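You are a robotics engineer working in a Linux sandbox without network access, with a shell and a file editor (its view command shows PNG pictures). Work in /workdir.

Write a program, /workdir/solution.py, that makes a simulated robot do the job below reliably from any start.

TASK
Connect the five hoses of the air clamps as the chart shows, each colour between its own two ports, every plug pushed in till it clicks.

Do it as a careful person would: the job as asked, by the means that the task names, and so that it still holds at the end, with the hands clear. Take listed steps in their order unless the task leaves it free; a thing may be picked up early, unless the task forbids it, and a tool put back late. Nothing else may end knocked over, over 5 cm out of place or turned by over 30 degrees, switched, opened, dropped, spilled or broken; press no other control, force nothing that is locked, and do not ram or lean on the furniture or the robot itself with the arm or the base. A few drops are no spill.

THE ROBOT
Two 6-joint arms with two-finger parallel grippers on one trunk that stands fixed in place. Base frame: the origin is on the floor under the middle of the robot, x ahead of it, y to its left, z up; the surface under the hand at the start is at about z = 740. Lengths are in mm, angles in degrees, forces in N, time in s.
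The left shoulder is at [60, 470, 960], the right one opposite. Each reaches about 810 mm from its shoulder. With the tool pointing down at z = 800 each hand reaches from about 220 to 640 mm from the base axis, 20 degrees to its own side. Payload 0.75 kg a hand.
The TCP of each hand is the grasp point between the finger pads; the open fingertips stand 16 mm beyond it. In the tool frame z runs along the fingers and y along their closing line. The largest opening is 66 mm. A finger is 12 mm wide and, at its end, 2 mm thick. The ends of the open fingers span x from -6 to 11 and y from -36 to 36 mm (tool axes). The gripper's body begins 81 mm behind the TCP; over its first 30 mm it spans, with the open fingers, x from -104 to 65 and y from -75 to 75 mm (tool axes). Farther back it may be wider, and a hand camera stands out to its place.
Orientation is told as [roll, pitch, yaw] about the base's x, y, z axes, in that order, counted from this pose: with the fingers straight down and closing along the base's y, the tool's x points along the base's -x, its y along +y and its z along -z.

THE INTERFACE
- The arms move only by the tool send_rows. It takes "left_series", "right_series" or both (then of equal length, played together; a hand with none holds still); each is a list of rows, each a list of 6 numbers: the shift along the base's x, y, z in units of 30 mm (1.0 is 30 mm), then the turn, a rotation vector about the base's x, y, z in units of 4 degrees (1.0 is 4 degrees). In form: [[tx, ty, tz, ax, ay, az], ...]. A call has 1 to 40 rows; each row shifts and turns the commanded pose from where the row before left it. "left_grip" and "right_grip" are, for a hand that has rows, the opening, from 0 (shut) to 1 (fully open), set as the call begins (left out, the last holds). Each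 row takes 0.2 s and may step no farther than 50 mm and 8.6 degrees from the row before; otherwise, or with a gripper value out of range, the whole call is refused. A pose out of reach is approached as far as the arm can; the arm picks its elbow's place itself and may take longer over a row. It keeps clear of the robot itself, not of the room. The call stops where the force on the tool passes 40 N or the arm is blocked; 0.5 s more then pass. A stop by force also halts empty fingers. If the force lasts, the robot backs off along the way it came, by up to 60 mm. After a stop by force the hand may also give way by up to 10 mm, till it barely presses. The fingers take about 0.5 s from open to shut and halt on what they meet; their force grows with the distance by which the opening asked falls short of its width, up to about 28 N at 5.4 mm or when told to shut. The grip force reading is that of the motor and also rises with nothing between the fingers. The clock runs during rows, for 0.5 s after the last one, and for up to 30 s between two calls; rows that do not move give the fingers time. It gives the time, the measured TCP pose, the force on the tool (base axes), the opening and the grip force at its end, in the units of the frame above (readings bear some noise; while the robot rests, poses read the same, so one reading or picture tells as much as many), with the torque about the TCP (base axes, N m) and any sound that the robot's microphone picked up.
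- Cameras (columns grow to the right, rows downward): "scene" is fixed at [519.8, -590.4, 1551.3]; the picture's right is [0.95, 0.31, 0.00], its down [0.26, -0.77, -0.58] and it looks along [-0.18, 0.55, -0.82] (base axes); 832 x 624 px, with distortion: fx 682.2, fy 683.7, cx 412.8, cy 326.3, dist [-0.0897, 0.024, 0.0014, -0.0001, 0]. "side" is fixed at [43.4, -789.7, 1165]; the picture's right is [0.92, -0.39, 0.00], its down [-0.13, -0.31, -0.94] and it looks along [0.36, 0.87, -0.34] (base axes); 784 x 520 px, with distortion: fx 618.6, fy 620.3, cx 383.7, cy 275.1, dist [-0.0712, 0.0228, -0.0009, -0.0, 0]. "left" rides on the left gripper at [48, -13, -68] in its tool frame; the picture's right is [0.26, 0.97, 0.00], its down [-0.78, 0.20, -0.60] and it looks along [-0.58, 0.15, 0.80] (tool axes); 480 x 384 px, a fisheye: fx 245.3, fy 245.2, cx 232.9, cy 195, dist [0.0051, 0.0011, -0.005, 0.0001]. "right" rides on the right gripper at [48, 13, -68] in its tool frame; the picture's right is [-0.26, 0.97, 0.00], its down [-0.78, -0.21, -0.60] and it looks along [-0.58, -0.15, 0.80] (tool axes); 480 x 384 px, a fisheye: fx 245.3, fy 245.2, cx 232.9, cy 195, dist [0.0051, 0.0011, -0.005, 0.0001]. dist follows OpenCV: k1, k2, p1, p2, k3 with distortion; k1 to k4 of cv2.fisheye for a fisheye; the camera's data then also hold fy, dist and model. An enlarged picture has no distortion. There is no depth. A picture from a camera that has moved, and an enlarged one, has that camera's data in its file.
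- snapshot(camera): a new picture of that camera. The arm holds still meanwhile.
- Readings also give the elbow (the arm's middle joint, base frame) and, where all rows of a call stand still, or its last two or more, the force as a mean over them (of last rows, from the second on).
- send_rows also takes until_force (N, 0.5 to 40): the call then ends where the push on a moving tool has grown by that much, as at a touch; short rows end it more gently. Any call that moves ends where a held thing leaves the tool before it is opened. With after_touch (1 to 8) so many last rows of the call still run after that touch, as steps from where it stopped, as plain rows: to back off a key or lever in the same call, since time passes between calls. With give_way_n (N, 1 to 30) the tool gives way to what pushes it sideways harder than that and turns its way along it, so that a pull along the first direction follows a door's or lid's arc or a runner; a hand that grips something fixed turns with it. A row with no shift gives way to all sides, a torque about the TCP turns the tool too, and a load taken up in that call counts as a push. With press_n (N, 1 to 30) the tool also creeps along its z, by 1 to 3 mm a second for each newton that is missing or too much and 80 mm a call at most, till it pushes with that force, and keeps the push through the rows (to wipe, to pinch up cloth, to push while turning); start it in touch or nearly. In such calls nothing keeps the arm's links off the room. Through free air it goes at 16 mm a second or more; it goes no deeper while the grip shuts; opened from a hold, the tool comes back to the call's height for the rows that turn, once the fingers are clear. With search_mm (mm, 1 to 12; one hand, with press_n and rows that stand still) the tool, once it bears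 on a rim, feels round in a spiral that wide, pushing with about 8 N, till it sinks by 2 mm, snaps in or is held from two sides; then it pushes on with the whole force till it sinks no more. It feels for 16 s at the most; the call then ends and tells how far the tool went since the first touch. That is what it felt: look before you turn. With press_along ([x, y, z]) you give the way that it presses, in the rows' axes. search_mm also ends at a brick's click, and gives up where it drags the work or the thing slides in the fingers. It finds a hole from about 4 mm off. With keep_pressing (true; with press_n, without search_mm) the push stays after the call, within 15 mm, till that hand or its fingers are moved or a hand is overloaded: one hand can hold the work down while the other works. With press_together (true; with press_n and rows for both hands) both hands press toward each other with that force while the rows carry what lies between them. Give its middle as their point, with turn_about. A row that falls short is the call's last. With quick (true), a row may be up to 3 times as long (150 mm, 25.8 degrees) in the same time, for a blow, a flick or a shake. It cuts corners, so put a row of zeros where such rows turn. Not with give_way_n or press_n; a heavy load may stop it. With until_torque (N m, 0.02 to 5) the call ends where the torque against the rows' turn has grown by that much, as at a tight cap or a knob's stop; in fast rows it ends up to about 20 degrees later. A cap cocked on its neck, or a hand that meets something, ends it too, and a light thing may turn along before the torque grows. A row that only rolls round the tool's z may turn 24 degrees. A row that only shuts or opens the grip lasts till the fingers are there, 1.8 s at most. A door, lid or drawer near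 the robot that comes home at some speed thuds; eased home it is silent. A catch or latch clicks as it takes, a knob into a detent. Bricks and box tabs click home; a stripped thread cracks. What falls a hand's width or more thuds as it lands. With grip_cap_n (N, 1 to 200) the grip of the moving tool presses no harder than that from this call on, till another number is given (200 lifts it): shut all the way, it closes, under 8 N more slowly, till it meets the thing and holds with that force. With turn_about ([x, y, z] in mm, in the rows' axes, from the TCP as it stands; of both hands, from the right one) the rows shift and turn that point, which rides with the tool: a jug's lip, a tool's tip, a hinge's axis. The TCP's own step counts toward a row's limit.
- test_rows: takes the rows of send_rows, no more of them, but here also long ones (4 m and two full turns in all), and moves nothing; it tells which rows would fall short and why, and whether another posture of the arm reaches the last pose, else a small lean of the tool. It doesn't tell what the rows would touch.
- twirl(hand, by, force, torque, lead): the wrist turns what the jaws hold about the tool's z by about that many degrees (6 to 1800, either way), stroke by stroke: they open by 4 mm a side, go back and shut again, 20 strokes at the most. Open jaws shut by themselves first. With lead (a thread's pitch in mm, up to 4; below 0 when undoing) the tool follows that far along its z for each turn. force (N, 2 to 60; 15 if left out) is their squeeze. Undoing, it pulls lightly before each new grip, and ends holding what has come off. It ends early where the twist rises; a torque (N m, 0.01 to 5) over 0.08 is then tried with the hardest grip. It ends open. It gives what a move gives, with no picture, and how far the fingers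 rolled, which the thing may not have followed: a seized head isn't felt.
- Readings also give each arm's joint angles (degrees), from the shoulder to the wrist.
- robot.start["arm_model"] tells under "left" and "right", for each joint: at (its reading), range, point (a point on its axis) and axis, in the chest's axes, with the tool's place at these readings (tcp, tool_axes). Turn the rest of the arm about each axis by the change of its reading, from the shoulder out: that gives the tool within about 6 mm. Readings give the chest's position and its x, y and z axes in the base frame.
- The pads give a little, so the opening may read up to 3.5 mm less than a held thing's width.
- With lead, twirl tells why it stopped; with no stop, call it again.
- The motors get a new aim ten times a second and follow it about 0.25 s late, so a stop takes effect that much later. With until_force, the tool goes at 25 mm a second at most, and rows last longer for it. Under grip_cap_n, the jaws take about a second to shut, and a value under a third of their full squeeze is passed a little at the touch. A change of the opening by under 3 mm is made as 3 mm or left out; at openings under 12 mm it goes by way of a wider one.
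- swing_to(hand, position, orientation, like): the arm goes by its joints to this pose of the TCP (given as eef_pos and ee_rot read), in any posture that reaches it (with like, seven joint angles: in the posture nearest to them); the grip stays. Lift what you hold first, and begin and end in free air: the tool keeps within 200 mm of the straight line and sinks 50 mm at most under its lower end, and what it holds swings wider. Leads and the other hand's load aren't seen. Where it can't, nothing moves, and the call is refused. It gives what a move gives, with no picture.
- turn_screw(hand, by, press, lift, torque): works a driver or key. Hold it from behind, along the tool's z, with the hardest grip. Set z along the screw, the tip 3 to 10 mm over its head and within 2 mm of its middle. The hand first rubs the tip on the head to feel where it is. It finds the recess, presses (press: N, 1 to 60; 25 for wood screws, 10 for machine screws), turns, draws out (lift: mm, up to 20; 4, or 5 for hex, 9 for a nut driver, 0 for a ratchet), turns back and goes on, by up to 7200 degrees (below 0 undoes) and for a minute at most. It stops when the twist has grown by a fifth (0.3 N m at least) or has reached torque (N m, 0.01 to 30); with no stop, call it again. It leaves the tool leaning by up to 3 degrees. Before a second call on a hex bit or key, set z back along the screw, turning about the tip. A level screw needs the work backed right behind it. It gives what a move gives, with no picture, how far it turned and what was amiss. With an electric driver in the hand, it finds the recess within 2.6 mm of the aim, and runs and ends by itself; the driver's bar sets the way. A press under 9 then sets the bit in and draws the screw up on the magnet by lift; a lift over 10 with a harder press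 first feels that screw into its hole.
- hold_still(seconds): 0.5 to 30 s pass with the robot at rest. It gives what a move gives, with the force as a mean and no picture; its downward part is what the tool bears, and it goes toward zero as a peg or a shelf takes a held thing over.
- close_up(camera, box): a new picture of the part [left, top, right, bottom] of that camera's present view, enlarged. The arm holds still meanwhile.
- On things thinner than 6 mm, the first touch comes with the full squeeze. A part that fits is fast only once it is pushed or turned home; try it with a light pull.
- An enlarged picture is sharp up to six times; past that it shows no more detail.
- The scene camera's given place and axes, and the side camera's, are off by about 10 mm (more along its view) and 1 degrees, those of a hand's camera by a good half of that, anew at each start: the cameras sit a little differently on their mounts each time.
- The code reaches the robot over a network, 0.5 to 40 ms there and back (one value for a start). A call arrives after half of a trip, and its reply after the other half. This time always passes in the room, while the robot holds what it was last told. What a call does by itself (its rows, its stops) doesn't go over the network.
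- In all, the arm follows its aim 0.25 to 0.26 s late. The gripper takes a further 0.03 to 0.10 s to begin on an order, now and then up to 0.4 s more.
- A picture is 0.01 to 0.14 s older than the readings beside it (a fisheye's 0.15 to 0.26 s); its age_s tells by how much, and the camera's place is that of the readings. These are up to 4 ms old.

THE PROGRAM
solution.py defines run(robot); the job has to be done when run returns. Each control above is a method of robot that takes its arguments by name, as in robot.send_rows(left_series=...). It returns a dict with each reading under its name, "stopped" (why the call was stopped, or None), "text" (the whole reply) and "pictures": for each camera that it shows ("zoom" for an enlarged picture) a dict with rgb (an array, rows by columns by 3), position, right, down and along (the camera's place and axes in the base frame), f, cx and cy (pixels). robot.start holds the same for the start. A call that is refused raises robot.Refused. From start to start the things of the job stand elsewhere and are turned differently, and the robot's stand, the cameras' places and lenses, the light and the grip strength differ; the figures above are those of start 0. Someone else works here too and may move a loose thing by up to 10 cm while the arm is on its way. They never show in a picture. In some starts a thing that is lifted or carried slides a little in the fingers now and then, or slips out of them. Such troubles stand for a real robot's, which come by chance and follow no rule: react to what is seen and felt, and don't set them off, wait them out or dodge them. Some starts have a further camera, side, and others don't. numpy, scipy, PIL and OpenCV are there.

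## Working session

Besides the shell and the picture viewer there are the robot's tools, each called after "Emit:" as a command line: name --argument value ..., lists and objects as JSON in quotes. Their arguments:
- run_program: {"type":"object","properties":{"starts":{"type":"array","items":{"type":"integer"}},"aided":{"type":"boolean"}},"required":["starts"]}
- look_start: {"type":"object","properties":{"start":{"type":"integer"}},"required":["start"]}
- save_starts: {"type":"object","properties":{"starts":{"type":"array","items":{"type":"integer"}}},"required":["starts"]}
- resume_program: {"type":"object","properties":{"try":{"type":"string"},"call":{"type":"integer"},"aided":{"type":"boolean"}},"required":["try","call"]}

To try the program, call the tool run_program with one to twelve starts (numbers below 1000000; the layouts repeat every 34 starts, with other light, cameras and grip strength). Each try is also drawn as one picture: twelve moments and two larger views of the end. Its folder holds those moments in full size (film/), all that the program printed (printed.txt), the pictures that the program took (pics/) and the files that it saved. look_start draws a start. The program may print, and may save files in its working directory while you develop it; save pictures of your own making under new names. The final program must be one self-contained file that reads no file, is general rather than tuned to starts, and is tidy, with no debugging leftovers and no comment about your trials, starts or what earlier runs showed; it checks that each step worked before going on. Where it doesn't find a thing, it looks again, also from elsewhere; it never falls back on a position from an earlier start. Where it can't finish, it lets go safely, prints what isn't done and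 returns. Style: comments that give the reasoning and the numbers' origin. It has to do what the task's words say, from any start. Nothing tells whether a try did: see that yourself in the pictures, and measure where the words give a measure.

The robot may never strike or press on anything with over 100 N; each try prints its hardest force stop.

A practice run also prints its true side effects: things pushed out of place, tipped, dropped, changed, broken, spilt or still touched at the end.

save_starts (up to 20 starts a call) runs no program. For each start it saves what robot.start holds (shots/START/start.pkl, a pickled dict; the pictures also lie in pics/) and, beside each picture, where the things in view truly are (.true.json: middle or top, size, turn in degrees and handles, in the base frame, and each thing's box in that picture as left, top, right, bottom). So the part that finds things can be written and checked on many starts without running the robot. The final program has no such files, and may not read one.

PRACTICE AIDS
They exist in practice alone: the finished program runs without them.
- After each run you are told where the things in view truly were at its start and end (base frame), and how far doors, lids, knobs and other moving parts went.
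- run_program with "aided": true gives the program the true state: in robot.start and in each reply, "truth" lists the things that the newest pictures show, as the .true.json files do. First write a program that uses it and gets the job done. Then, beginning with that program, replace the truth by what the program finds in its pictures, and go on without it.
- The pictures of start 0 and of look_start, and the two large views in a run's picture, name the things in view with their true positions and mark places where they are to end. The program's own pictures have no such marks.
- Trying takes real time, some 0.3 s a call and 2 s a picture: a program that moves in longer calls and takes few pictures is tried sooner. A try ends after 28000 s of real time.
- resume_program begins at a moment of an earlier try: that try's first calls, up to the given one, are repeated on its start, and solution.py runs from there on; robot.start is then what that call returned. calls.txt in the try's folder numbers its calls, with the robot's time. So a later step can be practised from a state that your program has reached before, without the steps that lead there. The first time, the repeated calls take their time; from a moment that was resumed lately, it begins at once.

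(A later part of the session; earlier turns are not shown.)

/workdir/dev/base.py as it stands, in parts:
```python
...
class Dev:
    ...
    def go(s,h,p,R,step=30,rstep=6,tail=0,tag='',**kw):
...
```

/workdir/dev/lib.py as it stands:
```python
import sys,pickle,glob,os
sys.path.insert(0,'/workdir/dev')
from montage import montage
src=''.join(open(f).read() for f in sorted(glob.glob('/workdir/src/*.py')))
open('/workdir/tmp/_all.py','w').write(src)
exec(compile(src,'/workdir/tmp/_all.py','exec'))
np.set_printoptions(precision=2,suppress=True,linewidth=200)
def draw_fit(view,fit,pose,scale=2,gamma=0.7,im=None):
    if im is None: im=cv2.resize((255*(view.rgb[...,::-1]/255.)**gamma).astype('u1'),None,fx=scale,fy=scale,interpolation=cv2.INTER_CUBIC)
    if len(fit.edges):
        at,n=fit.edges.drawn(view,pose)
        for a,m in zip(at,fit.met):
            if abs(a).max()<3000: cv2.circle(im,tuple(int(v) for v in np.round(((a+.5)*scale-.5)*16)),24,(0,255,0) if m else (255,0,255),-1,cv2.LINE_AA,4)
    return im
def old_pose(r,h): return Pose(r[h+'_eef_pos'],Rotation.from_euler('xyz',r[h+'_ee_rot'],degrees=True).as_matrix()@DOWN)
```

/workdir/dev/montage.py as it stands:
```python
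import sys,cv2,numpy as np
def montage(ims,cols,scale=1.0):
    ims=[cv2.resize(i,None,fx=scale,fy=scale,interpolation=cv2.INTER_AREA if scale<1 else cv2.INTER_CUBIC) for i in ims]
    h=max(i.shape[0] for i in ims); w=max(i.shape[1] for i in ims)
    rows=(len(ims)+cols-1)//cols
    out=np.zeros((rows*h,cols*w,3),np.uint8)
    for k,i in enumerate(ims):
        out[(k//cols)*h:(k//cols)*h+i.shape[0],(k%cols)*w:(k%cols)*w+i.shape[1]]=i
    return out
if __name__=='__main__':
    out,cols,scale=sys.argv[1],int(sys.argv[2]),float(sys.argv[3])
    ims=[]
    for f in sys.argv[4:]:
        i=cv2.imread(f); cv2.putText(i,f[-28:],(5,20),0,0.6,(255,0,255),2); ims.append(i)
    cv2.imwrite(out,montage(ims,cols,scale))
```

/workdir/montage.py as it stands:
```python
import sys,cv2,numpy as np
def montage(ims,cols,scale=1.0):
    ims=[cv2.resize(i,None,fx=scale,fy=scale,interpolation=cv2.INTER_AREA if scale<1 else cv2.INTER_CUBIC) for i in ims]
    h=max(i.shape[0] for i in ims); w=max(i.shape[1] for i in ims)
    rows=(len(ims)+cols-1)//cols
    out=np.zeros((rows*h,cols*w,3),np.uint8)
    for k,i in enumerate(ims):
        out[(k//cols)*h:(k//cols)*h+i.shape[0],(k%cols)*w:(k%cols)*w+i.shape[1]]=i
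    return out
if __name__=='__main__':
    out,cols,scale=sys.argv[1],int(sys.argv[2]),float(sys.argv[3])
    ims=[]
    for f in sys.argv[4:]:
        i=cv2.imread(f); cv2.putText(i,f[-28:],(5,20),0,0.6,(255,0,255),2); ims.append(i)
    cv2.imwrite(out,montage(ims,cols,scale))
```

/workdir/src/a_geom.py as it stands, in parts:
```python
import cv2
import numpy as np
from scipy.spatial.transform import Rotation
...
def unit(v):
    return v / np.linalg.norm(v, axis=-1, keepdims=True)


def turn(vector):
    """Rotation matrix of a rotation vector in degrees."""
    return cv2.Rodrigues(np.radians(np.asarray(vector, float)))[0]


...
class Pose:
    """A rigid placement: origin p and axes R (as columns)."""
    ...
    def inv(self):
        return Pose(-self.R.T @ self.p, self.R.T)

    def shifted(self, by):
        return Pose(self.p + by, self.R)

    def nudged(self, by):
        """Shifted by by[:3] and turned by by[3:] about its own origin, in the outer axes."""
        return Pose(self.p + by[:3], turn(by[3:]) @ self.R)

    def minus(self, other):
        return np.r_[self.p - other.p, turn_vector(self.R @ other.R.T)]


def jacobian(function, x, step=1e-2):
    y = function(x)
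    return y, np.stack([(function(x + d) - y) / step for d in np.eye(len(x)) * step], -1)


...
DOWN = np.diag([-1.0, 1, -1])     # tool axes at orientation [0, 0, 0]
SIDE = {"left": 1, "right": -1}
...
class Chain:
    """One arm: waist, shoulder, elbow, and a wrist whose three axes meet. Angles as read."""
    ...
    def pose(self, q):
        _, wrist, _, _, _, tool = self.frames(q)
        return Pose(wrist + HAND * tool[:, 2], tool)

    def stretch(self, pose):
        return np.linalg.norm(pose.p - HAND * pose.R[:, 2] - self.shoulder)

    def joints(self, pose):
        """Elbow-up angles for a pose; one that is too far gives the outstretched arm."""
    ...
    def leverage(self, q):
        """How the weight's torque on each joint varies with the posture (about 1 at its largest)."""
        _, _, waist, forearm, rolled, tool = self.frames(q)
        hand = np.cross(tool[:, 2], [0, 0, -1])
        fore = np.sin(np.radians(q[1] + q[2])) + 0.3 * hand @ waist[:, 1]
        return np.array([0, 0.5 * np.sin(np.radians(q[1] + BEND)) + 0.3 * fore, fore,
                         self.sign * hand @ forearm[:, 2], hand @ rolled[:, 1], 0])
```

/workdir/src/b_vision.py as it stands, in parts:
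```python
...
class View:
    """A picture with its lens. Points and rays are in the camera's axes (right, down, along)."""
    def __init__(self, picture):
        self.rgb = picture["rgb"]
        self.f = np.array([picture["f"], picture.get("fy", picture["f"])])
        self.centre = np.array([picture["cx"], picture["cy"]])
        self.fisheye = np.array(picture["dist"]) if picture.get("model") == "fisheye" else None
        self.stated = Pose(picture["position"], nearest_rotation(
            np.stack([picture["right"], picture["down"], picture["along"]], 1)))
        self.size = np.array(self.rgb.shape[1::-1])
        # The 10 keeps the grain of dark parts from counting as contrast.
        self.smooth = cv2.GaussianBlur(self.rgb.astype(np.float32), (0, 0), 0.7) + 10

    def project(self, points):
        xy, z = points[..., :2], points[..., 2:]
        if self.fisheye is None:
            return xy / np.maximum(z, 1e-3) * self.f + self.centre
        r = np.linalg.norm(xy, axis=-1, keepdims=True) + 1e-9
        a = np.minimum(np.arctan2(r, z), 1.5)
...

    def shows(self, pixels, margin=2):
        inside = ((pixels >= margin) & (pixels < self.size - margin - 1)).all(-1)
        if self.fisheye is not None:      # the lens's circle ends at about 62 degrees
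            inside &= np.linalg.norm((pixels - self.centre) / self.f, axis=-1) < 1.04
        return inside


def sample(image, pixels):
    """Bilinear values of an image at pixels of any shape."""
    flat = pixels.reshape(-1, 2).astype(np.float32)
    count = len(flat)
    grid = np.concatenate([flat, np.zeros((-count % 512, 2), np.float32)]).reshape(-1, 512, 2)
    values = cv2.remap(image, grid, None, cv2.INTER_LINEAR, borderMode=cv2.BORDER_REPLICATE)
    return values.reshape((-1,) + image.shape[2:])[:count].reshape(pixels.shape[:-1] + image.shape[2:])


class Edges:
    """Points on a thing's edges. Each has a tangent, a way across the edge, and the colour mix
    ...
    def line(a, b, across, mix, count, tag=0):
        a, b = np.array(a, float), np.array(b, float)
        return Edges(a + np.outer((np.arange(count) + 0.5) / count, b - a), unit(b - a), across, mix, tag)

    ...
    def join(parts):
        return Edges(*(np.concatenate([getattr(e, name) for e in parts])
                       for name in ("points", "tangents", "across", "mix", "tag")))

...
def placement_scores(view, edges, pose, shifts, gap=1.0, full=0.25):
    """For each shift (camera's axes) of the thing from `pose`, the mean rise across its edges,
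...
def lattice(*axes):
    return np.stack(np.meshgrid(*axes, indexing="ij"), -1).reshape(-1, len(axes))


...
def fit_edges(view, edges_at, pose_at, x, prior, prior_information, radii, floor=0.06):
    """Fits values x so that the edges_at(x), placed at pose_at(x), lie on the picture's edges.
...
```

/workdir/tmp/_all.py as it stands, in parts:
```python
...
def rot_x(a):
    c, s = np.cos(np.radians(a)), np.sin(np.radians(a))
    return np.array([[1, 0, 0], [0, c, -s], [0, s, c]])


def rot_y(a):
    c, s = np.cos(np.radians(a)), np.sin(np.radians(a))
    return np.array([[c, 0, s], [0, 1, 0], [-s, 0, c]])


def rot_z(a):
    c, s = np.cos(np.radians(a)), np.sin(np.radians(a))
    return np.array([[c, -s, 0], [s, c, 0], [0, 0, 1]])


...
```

View /workdir/tmp/a.png

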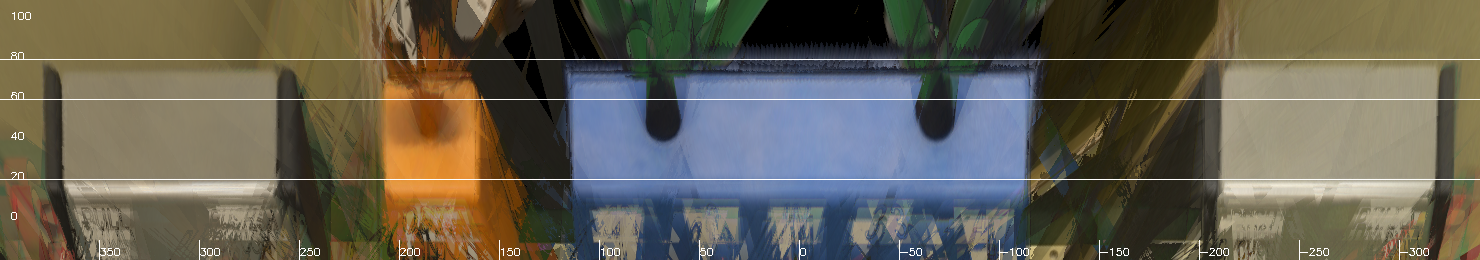

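```bash
cd /workdir && python - <<'EOF'
import re
s=open('src/b_vision.py').read()
s=s.replace('''        self.smooth = cv2.GaussianBlur(self.rgb.astype(np.float32), (0, 0), 0.7) + 10
''','''        self.smooth = cv2.GaussianBlur(self.rgb.astype(np.float32), (0, 0), 0.7) + 10
        self.open = np.zeros(self.rgb.shape[:2], np.uint8)
        self.open[2:-3, 2:-3] = 1
        if self.fisheye is not None:      # the lens's circle ends at about 62 degrees
            rows, columns = np.indices(self.open.shape)
            self.open &= np.hypot(columns - self.centre[0], rows - self.centre[1]) < 1.04 * self.f[0]
''')
a=s.index('    def shows(self'); b=s.index('def sample(')
s=s[:a]+'''    def shows(self, pixels):
        at = np.clip(pixels + 0.5, 0, self.size - 1).astype(int)
        return self.open[at[..., 1], at[..., 0]] > 0

    def sees(self, points):
        return self.shows(self.project(points)) & (points[..., 2] > 0)

    def without(self, solids, rim=3):
        """The same view with convex solids (each given by points on it) blanked out, and `rim` px around them."""
        other = copy.copy(self)
        other.open = self.open.copy()
        for points in solids:
            hull = cv2.convexHull(np.clip(self.project(points[points[:, 2] > 2]), -4000, 4000).astype(np.int32))
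            cv2.fillConvexPoly(other.open, hull, 0)
            cv2.polylines(other.open, [hull], True, 0, 2 * rim)
        return other


'''+s[b:]
open('src/b_vision.py','w').write(s)
s=open('src/a_geom.py').read()
s=s.replace('import cv2\n','import copy\n\nimport cv2\n')
open('src/a_geom.py','w').write(s)
EOF
cat > src/c_shapes.py <<'EOF'


# ----------------------------------------------------- the rail and fingers
# All work is done in the rail's frame: its origin is the mouth of the IN port, x runs into the
# ports, y to the left and z up. The sizes were measured in pictures of the rail.

PORTS = {"left PULL": 350, "left PUSH": 280, "OUT": 185, "valve 1": 92, "valve 2": 46, "IN": 0,
         "valve 3": -46, "valve 4": -92, "right PUSH": -230, "right PULL": -300}
TABLE = -40.0             # the ports' axes run 40 mm over the table
TABLE_IN_BASE = 740.0     # from the robot's description
FACE = 17.9               # the blocks' front, behind the brass barrels


def rail_outline():
    """The white label over each port, the grey ring in its mouth, and the foot of the plywood."""
    parts = []
    for y in PORTS.values():
        white = (1, 0, 0) if abs(y) < 100 else (0, 0, 1)     # against the blue block, red rises most
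        half, low, high = 15.05, 13.6, 26.7
        parts += [Edges.line((FACE, y - half + 1, z), (FACE, y + half - 1, z), (0, 0, way), white, 8, "label")
                  for z, way in ((low, 1), (high, -1))]
        parts += [Edges.line((FACE, y - way * half, low + 1), (FACE, y - way * half, high - 1), (0, way, 0),
                             white, 5, "label") for way in (1, -1)]
        angle = np.radians(np.arange(9, 360, 18))
        outward = np.stack([0 * angle, np.cos(angle), np.sin(angle)], 1)
        parts.append(Edges(4.73 * outward + [0, y, 0], np.cross(outward, [1, 0, 0]), outward, (1, 0, -1), "ring"))
    parts.append(Edges.line((15.1, -330, -39.4), (15.1, 380, -39.4), (0, 0, 1), (1, -1, 0), 70, "foot"))
    return Edges.join(parts)


RAIL = rail_outline()


def find_valve_block(view, camera):
    """Where the rail's origin lies in the frame that `camera` is given in (the base's), judged by the
    blue valve block, 230 mm long, with nothing blue around it. None if there is no such block."""
    logs = np.log(view.smooth)
    blue = np.clip((logs[..., 2] - logs[..., 0]) / 0.5, 0, 1)
    along = np.linspace(-108, 108, 13)
    inside = np.r_[lattice([24, 40, 56, 68], along, [30]), lattice([FACE], along, [-18, 8])]
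    around = np.r_[lattice([24, 40, 56, 68], [-136, -122, 122, 136], [30]), lattice([85], along, [30]),
                   lattice([5], along, [TABLE])]
    origins = lattice(np.arange(300, 750, 4.0), np.arange(-350, 350, 4.0), [TABLE_IN_BASE - TABLE])
    shares = []
    for points in (inside, around):
        seen = camera.inv()(origins[:, None] + points)
        weight = view.sees(seen)
        shares.append((sample(blue, view.project(seen)) * weight).sum(1) / np.maximum(weight.sum(1), 0.7 * len(points)))
    score = shares[0] - shares[1]
    return origins[score.argmax()] if score.max() > 0.4 else None


# A finger in the tool's frame, measured in the hand cameras' pictures: the tip's inner edge runs from
# x = 8.4 to -1.5 at z = 16 and is 2 mm thick; its sides spread by these slopes toward the gripper.
TIP_BACK, TIP_FRONT, TIP_Z = 8.4, -1.5, 16.0


def finger_corners(opening, side, back):
    """Corners of a finger's section `back` mm behind its tip: front and rear inside, rear and front outside."""
    front, rear = TIP_FRONT - 0.36 * back, TIP_BACK + 0.2 * back
    inner, outer = side * (opening / 2 + 0.1 * back), side * (opening / 2 + 2 + 0.44 * back)
    return np.array([(x, y, TIP_Z - back) for x, y in ((front, inner), (rear, inner), (rear, outer), (front, outer))])


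def finger_solids(opening):
    return [np.concatenate([finger_corners(opening, side, back) for back in range(0, 76, 5)]) for side in (1, -1)]


def finger_outline(opening):
    """The edges of the dark fingers that stand against the background in their own camera's picture."""
    parts, brighter = [], np.ones(3) / 3
    for side in (1, -1):
        tip, near, far = (finger_corners(opening, side, back) for back in (0, 1, 30))
        parts += [Edges.line(tip[0] + [1, 0, 0], tip[1] - [1, 0, 0], (0, 0, 1), brighter, 10),
                  Edges.line(near[0], far[0], (-1, 0, 0), brighter, 14),
                  Edges.line(near[2], far[2], (1, side / 2, 0), brighter, 14)]
    return Edges.join(parts)
EOF
cat > src/d_arm.py <<'EOF'


# ------------------------------------------------------------------ one arm

class Arm:
    """Moves one hand by its true pose in the rail's frame.

    Three poses differ. The command is what the rows add up to. The reading trails it by the droop
    under the arm's weight and by a dead band of friction in each joint. The true pose differs from
    the reading by an offset and some sag in each joint; those are learnt from pictures of the rail."""

    # Degrees by which each joint's command exceeds its reading, per unit of Chain.leverage, and half the
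    # dead band; both from reaching the same poses from either side.
    DROOP = np.array([0, -1.8, -0.6, -0.5, -0.55, 0])
    DEAD_BAND = np.array([0.27, 0.3, 0.42, 0.17, 0.17, 0.33])
    DEAD_BAND_LOADED = np.array([0, 0.65, 0, 0, 0, 0])
    # The learnt values, and how far they may be from their first guess.
    OFFSET, SAG, MOUNT, ORIGIN = slice(0, 6), slice(6, 12), slice(12, 18), slice(18, 21)
    SPREAD = np.r_[1.5, 1.5, 1.5, 2.5, 2.5, 2.5, 0.01, 0.4, 0.4, 0.4, 0.4, 0.01, 8, 8, 10, 0.7, 0.7, 0.7, 40, 40, 5]

    def __init__(self, robot, hand):
        self.robot, self.hand, self.side = robot, hand, SIDE[hand]
        self.chain = Chain(hand, robot.start)
        self.read(robot.start)
        self.command = self.chain.pose(self.q + self.droop(self.q))
        self.stated_mount = self.chain.pose(self.q).inv() @ View(robot.start["pictures"][hand]).stated
        self.guess = np.zeros(21)
        self.guess[self.SAG] = 0, 0.2, 0.3, 0.1, 0.2, 0
        self.guess_information = np.diag(self.SPREAD**-2.0)
        self.learnt, self.information = self.guess.copy(), self.guess_information.copy()
        self.sightings = []

    # -- readings and the model of the true pose

    def read(self, reply):
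        def value(name):
            return reply[f"{self.hand}_{name}"]
        tool = Rotation.from_euler("xyz", value("ee_rot"), degrees=True).as_matrix() @ DOWN
        self.q = self.chain.joints(Pose(value("eef_pos"), tool))
        self.opening, self.force = value("opening"), np.array(value("wrist_force"))
        return reply

    def droop(self, q):
        return self.DROOP * self.chain.leverage(q)

    def dead_band(self, q):
        return self.DEAD_BAND + self.DEAD_BAND_LOADED * np.abs(self.chain.leverage(q))

    def tool_at(self, q, learnt):
        true = q + learnt[self.OFFSET] + learnt[self.SAG] * self.chain.leverage(q)
        return self.chain.pose(true).shifted(-learnt[self.ORIGIN])

    def camera_at(self, q, learnt):
        return self.tool_at(q, learnt) @ self.stated_mount.nudged(learnt[self.MOUNT])

    @property
    def tool(self):
        return self.tool_at(self.q, self.learnt)

    @property
    def mount(self):
        return self.stated_mount.nudged(self.learnt[self.MOUNT])

    def joints_for(self, pose):
        true = self.chain.joints(pose.shifted(self.learnt[self.ORIGIN]))
        return true - self.learnt[self.OFFSET] - self.learnt[self.SAG] * self.chain.leverage(true)

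    def ease(self, pose):
        """How comfortably the arm reaches a pose: at least 1 is at ease, below 0 is impossible.
        The wrist must stay bent, since straight it loses a way to turn."""
        q = self.joints_for(pose)
        low, high = self.chain.limits.T
        return min((598 - self.chain.stretch(pose.shifted(self.learnt[self.ORIGIN]))) / 25, (q[4] - 18) / 15,
                   (np.minimum(q - low, high - q).min() - 3) / 6, (100 - abs(q[3])) / 30)

    # -- moving

    def send(self, commands, grip=None, still=0, **options):
        rows = []
        for command in commands:
            step = command.minus(self.command)
            count = int(max(np.linalg.norm(step[:3]) / 48, np.linalg.norm(step[3:]) / 8.3)) + 1
            rows += [(step / count / [30, 30, 30, 4, 4, 4]).tolist()] * count
            self.command = command
        rows += [[0.0] * 6] * still
        if grip is not None:
            options[self.hand + "_grip"] = float(np.clip(grip / 66.1, 0, 1))
        while True:
            reply = self.read(self.robot.send_rows(**{self.hand + "_series": rows[:40]}, **options))
            rows = rows[40:]
            if reply["stopped"] or not rows:
                return reply

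    def locate_command(self, way=0):
        """Sets the command by the reading, with the arm in free air. A joint that has just moved (way is
        its direction) lies at the end of its dead band, any other (way 0) somewhere within it."""
        middle, band = self.q + self.droop(self.q), self.dead_band(self.q)
        lead = np.clip(self.chain.joints(self.command) - middle, -band, band)
        self.command = self.chain.pose(middle + np.where(way, way * band, lead))

    def line_to(self, start, goal, step):
        """Joint readings along a straight line of the TCP, slow at both ends. The tool turns as the joints
        would take it, which chooses the way round that the wrist can go."""
        first, last = self.joints_for(start), self.joints_for(goal)
        length = max(np.linalg.norm(goal.p - start.p) / step, np.abs(last - first).max() / min(0.25 * step, 8))
        count = int(np.ceil(1.35 * length + 0.3))
        shares = np.arange(1, count + 1) / count
        shares = 0.3 * shares + 0.7 * (3 * shares**2 - 2 * shares**3)
        return [self.joints_for(Pose(start.p + s * (goal.p - start.p), self.tool_at(first + s * (last - first), self.learnt).R))
                for s in shares]

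    def move(self, *goals, step=35, grip=None, still=1, **options):
        """Through the goals, at up to `step` mm a row. Each joint is led by its droop and its dead band."""
        path, start = [], self.tool
        for goal in goals:
            path += self.line_to(start, goal, step)
            start = goal
        lead = self.chain.joints(self.command) - self.q - self.droop(self.q)
        anchor, way, commands = self.q.copy(), np.zeros(6), []
        for q in path:
            moved = np.abs(q - anchor) > 0.06        # the encoders' step is 0.09 degrees
            way = np.where(moved, np.sign(q - anchor), way)
            anchor = np.where(moved, q, anchor)
            commands.append(self.chain.pose(q + self.droop(q) + np.where(way, way * self.dead_band(q), lead)))
        before = self.q
        reply = self.send(commands, grip, still, **options)
        self.locate_command(0 if reply["stopped"] else way * (np.abs(self.q - before) > 0.15))
        return reply

    def settle(self, goal, point=(0, 0, 0), within=0.7, tries=4):
        """Corrects until a point of the tool is that near to where the goal puts it."""
        for _ in range(tries):
            if np.linalg.norm(self.tool(point) - goal(point)) < within:
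                break
            self.move(goal)

    def grip(self, opening, still=3):
        return self.send([], opening, still)

    # -- seeing

    def look(self, box=None):
        """A picture of the hand's camera, whole or a part enlarged; its pose is the camera's in the rail's frame."""
        if box is None:
            view = View(self.robot.snapshot(camera=self.hand)["pictures"][self.hand])
        else:
            view = View(self.robot.close_up(camera=self.hand, box=[int(v) for v in box])["pictures"]["zoom"])
        view.q, view.pose = self.q, self.camera_at(self.q, self.learnt)
        return view

    def past_fingers(self, view):
        return view.without([self.mount.inv()(solid) for solid in finger_solids(self.opening)])

    def learn_mount(self, view):
        """The camera may sit 20 mm from its stated place; the open fingers show where it is."""
        edges = finger_outline(self.opening)
        shifts = lattice(np.arange(-16, 16.1), np.arange(-16, 16.1), np.arange(-30, 30.1, 2))
        scores = placement_scores(view, edges, self.stated_mount.inv(), shifts, view.f[0] / 100, 0.5)
        fit = fit_edges(view, lambda x: edges, lambda x: self.stated_mount.nudged(x).inv(),
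                        np.r_[-self.stated_mount.R @ shifts[scores.argmax()], 0, 0, 0],
                        np.zeros(6), np.diag(self.SPREAD[self.MOUNT]**-2.0), (5, 3, 2, 1.5))
        if fit.met.mean() < 0.7:
            return False
        # The errors along one edge are much alike, so its points count for far less than their number.
        self.guess[self.MOUNT] = self.learnt[self.MOUNT] = fit.x
        self.guess_information[self.MOUNT, self.MOUNT] += fit.information / 10
        self.information = self.guess_information.copy()
        return True

    def sight_rail(self, view):
        """Finds the rail's edges near where they are expected and learns from them. True if found."""
        expected = self.camera_at(view.q, self.learnt)
        edges = RAIL[view.sees(expected.inv()(RAIL.points))]
        distance = np.linalg.norm(edges.points - expected.p, axis=1)
        edges = edges[distance < np.where(edges.tag == "ring", 0.8, 1.6) * view.f[0]]
        labels = edges[edges.tag == "label"]
        if len(labels) < 20:
            return False
        _, slope = jacobian(lambda v: self.camera_at(view.q, v).minus(expected), self.learnt)
        doubt = slope @ np.linalg.solve(self.information, slope.T) + np.diag([1, 1, 1, 0.04, 0.04, 0.04])

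        # Coarse search: shifts across and along the line of sight, and turns about it, to three times the doubt.
        middle = labels.points.mean(0)
        sight, depth = unit(middle - expected.p), np.linalg.norm(middle - expected.p)
        level = unit(np.cross(sight, [0, 0, 1]))
        axes = np.array([level, np.cross(sight, level), sight])
        moves = axes @ np.c_[np.eye(3), np.radians(np.cross(np.eye(3), middle - expected.p)).T]
        reach = np.minimum(3 * np.sqrt(np.diag(moves @ doubt @ moves.T)), [20, 20, 36])
        steps = np.array([1.5, 1.5, 6]) * depth / view.f[0]
        shifts = lattice(*(s * np.arange(-np.ceil(r / s), np.ceil(r / s) + 1) for r, s in zip(reach, steps))) @ axes
        turns = round(3 * np.sqrt(sight @ doubt[3:, 3:] @ sight) / 1.5)
        near = edges[np.abs(edges.points[:, 1] - middle[1]) < 130][::2]
        best = -1, None
        for angle in 1.5 * np.arange(-turns, turns + 1):
            camera = expected.nudged(np.r_[0, 0, 0, angle * sight])
            scores = placement_scores(view, near, camera.inv(), -shifts @ camera.R, 1.5)
            if scores.max() > best[0]:
                best = scores.max(), np.r_[shifts[scores.argmax()], angle * sight]

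        fit = fit_edges(view, lambda x: edges, lambda x: expected.nudged(x).inv(), best[1], np.zeros(6),
                        np.linalg.inv(doubt), (4, 3, 2, 1.5, 1.5))
        met = fit.met[edges.tag == "label"]
        if met.sum() < 16 or met.mean() < 0.6:
            return False
        self.sightings.append((view.q, expected.nudged(fit.x), fit.information / 6))
        self.relearn()
        view.pose = self.camera_at(view.q, self.learnt)
        return True

    def relearn(self):
        """Least squares over the sightings. The model is good to about 0.8 mm and 0.2 degrees across the
        table; the newest sighting is trusted more than that, since the hand is to work right there."""
        roots = []
        for k, (_, _, information) in enumerate(self.sightings):
            slack = np.array([0.8, 0.8, 0.8, 0.2, 0.2, 0.2]) * (0.15 if k == len(self.sightings) - 1 else 1)
            values, vectors = np.linalg.eigh(np.linalg.inv(np.linalg.inv(information + 1e-6 * np.eye(6)) + np.diag(slack**2)))
            roots.append(np.sqrt(np.maximum(values, 0))[:, None] * vectors.T)

        def misses(learnt):
            return np.array([root @ self.camera_at(q, learnt).minus(camera)
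                             for (q, camera, _), root in zip(self.sightings, roots)])

        for _ in range(3):
            miss, slope = jacobian(misses, self.learnt)
            weight = 1 / (1 + (miss**2).sum(1) / 25)      # a sighting that fits nothing else counts little
            self.information = self.guess_information + np.einsum("n,nik,nil->kl", weight, slope, slope)
            self.learnt = self.learnt - np.linalg.solve(self.information, np.einsum("n,nik,ni->k", weight, slope, miss)
                                                        + self.guess_information @ (self.learnt - self.guess))
EOF
cat > dev/proxy.py <<'EOF'


# ======== development only ========
import pickle, time, traceback, os
np.set_printoptions(precision=2,suppress=True,linewidth=200)
class Proxy:
    def __init__(s,robot):
        s._r=robot; s.start=robot.start; s.Refused=robot.Refused; s.log=[('start',{},robot.start)]; s.last=robot.start; s.truth=robot.start.get('truth')
    def __getattr__(s,name):
        f=getattr(s._r,name)
        def call(**kw):
            r=f(**kw); s.log.append((name,kw,r)); s.last=r
            if r.get('truth'): s.truth=r['truth']
            return r
        return call
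    def save(s):
        pickle.dump(s.log,open('log.pkl','wb'))
def run(robot):
    p=Proxy(robot)
    try: experiment(p)
    except Exception: print(traceback.format_exc())
    finally: p.save()
EOF
cat > dev/t_blk.py <<'EOF'
from lib import *
import json,time
for s in range(34):
    st=pickle.load(open(f'shots/{s}/start.pkl','rb'))
    T=json.load(open(glob.glob(f'shots/{s}/pics/*scene*.true.json')[0]))
    if s==0: print(json.dumps(T)[:1500])
    t=time.time();o=[]
    for h in ('left','right'):
        v=View(st['pictures'][h]); o.append(find_valve_block(v,v.stated))
    print(s,o,'%.1f'%(time.time()-t))
EOF
python dev/t_blk.py
```

```text
{"time_s": 0.0, "things": [{"name": "green air hose", "centre": [317.0, -69.0, 744.0], "corners": [[309.0, 141.0, 747.0], [326.0, -279.0, 747.0], [326.0, -279.0, 747.0], [309.0, 141.0, 747.0]], "top_z": 748.0, "box": [361, 225, 450, 460]}, {"name": "green hose plug", "centre": [308.0, 167.0, 747.0], "size": [15.0, 17.0, 56.0], "yaw": -44.0, "tilt": 90, "foot_top_z": [740.0, 755.0], "box": [445, 201, 461, 227]}, {"name": "green hose plug", "centre": [327.0, -305.0, 747.0], "size": [15.0, 17.0, 56.0], "yaw": 23.0, "tilt": 90, "foot_top_z": [740.0, 755.0], "box": [346, 458, 367, 502]}, {"name": "red air hose", "centre": [330.0, 148.0, 744.0], "corners": [[328.0, 358.0, 747.0], [332.0, -62.0, 747.0], [332.0, -62.0, 747.0], [328.0, 358.0, 747.0]], "top_z": 748.0, "box": [421, 142, 498, 326]}, {"name": "red hose plug", "centre": [327.0, 384.0, 747.0], "size": [15.0, 17.0, 56.0], "yaw": -35.0, "tilt": 90, "foot_top_z": [740.0, 755.0], "box": [493, 123, 506, 144]}, {"name": "red hose plug", "centre": [332.0, -88.0, 747.0], "size": [15.0, 17.0, 56.0], "yaw": -88.0, "tilt": 90, "foot_top_z": [740.0, 755.0], "box": [408, 325, 426, 360]}, {"name":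 "yellow air hose", "centre": [448.0, -116.0, 744.0], "corners": [[415.0, -323.0, 747.0], [415.0, -323.0, 747.0], [481.0, 92.0, 747.0], [481.0, 92.0, 747.0]], "top_z": 748.0, "box": [417, 274, 550, 515]}, {"name": "yellow hose plug", "centre": [485.0, 117.0, 747.0], "size": [15.0, 17.0, 56.0], "yaw": 136.0, "tilt": 90, "foot_top_z": [740.0, 755.
0 [array([520.,  14., 780.]), array([540., -90., 780.])] 0.9
1 [None, array([ 572., -130.,  780.])] 0.8
2 [None, array([ 504., -110.,  780.])] 0.8
3 [None, array([ 504., -150.,  780.])] 0.8
4 [None, array([548.,  14., 780.])] 0.8
5 [None, None] 0.8
6 [None, array([500., -42., 780.])] 0.8
7 [None, array([488.,  10., 780.])] 0.8
8 [None, None] 0.8
9 [None, None] 0.8
10 [array([448.,  18., 780.]), None] 0.8
11 [None, None] 0.8
12 [array([540., -18., 780.]), array([484., -70., 780.])] 0.9
13 [None, array([ 500., -102.,  780.])] 0.8
14 [None, None] 0.8
15 [None, None] 0.9
16 [None, None] 0.8
17 [None, None] 0.9
18 [None, None] 0.9
19 [None, array([512., -94., 780.])] 0.9
20 [array([504.,  34., 780.]), None] 0.9
21 [None, None] 0.8
22 [None, array([516., -46., 780.])] 0.9
23 [None, None] 0.9
24 [None, None] 0.8
25 [None, None] 0.8
26 [None, None] 0.8
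27 [None, None] 0.8
28 [None, array([ 416., -102.,  780.])] 0.9
29 [None, None] 0.8
30 [None, array([524.,  26., 780.])] 0.8
31 [None, array([516., -94., 780.])] 0.8
32 [None, None] 0.8
33 [None, array([500., -62., 780.])] 0.8
```

```bash
cd /workdir && python - <<'EOF'
import sys; sys.path.insert(0,'dev')
from lib import *
ims=[]
for s in (1,5,8,9,14,15):
    st=pickle.load(open(f'shots/{s}/start.pkl','rb'))
    for h in ('left','right'): ims.append(st['pictures'][h]['rgb'][...,::-1])
cv2.imwrite('tmp/a.png',montage(ims,4,0.6))
EOF
```

```text
(no output)
```

View /workdir/tmp/a.png

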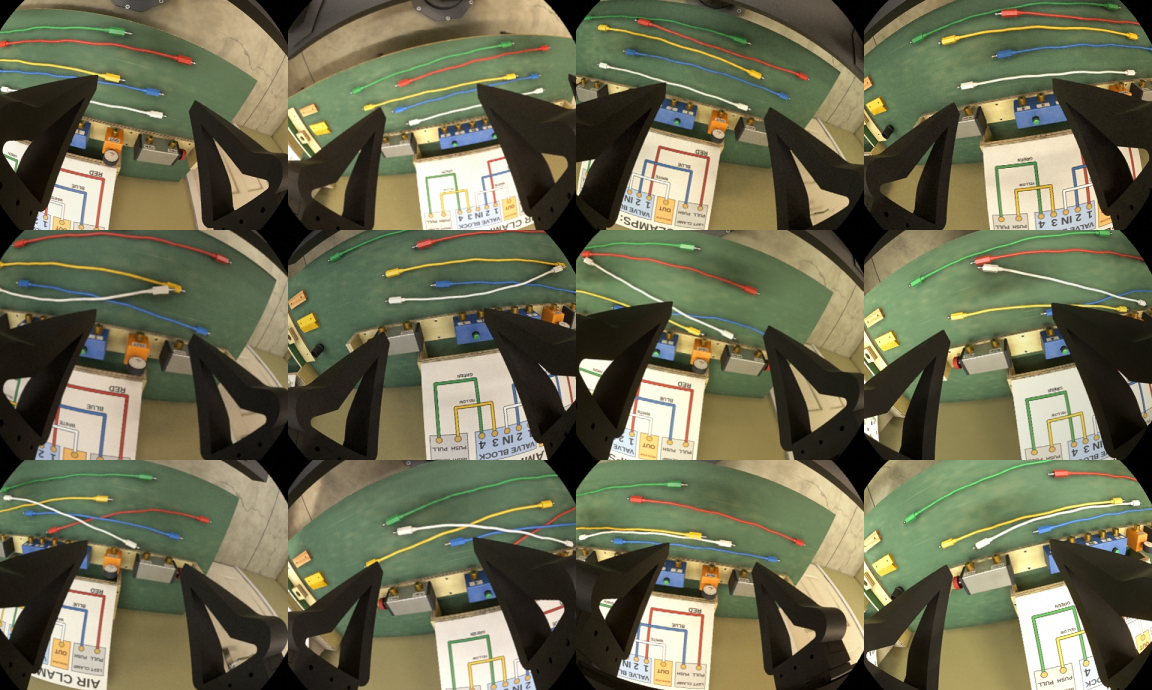

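```bash
cd /workdir && cat > src/e_calibrate.py <<'EOF'


# -------------------------------------------------------------- calibration

class Trouble(Exception):
    """A step that did not work."""


def tool_axes(yaw=0, pitch=0, roll=0):
    """Fingers down and pitched forward, rolled about the forward direction, which is then turned by yaw."""
    return rot_z(yaw) @ rot_x(roll) @ rot_y(-pitch) @ DOWN


def viewpoint(arm, target, distance, axes, angle=14):
    """The tool's pose that shows the target `angle` degrees off the fingers' direction; up to about
    25 degrees the fingers hide nothing."""
    camera = np.array(target, float) - distance * axes @ rot_y(-angle)[:, 2]
    return Pose(camera - axes @ arm.mount.p, axes)


def park(arm):
    """High, in front of its own shoulder, where it is out of the other arm's way."""
    place = np.array([300, arm.side * 500, 1020]) - arm.learnt[arm.ORIGIN]
    arm.move(Pose(place, DOWN), step=45, still=0)


def calibrate(arm):
    """Learns where the camera sits, where the rail is, and how the arm's true pose differs from its readings."""
    s = arm.side
    fingers_found = block_found = False
    # Until the rail is found the origin is zero, so these places are in the base's frame.
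    for x, y, z, pitch in ((320, 90, 950, 38), (280, 30, 990, 38), (360, 160, 960, 42), (250, 120, 930, 30)):
        arm.move(Pose(np.array([x, s * y, z]) - arm.learnt[arm.ORIGIN], tool_axes(0, pitch)), grip=66.1)
        fingers_found = fingers_found or arm.learn_mount(arm.look((70, 30, 410, 330)))
        if not fingers_found:
            continue
        view = arm.past_fingers(arm.look())
        origin = find_valve_block(view, view.pose.shifted(arm.learnt[arm.ORIGIN]))
        if origin is not None:
            arm.guess[arm.ORIGIN] = arm.learnt[arm.ORIGIN] = origin
            block_found = arm.sight_rail(view)
            if block_found:
                break
    if not block_found:
        raise Trouble(f"the {arm.hand} hand's camera did not find the rail")
    # Views along this arm's half of the rail, with the wrist turned differently in each.
    for y, distance, yaw, pitch, roll in ((40, 200, -25, 36, 0), (110, 190, 30, 30, 0), (200, 180, -40, 28, 0),
                                          (290, 180, 35, 26, 0), (300, 230, -20, 20, 15), (140, 170, 0, 30, -20)):
        pose = viewpoint(arm, (FACE, s * y, 10), distance, tool_axes(s * yaw, pitch, s * roll), 20)
        if arm.ease(pose) > 0:
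            arm.move(pose)
            arm.sight_rail(arm.past_fingers(arm.look()))
    if len(arm.sightings) < 4:
        raise Trouble(f"the {arm.hand} hand's camera saw too little of the rail")
EOF
cat > dev/x1.py <<'EOF'
def experiment(robot):
    arms={h:Arm(robot,h) for h in SIDE}
    T={t['name']:t for t in robot.start['truth']}
    chart=T.get('hose chart'); print('chart',chart and chart['centre'])
    old=Arm.sight_rail
    def sr(a,v):
        before=a.camera_at(v.q,a.learnt); t=time.time(); ok=old(a,v)
        print(a.hand,'sight',ok,'change',a.camera_at(v.q,a.learnt).minus(before),'tool',a.tool.p,'q',a.q,'%.1fs'%(time.time()-t)); return ok
    Arm.sight_rail=sr
    park(arms['left'])
    for h in ('right','left'):
        a=arms[h]; calibrate(a); print(h,a.learnt,'\n sd',np.sqrt(np.diag(np.linalg.inv(a.information))))
        for q,c,i in a.sightings: print('   ',a.camera_at(q,a.learnt).minus(c))
        park(a)
EOF
cat > mk.sh <<'EOF'
#!/bin/bash
# dev build: mk.sh dev/xN.py ; final build: mk.sh
cd /workdir
if [ -n "$1" ]; then cat src/*.py dev/proxy.py "$@" > solution.py; else cat src/*.py > solution.py; fi
python -c "import ast;ast.parse(open('solution.py').read())"
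EOF
chmod +x mk.sh; ./mk.sh dev/x1.py; python - <<'EOF'
import pickle
L=pickle.load(open('/workdir/runs/006_start0/log.pkl','rb'))
for e in L:
    if e[0]=='pic': print(type(e[5]), str(e[5])[:200]); break
EOF
```

```text
<class 'NoneType'> None
```

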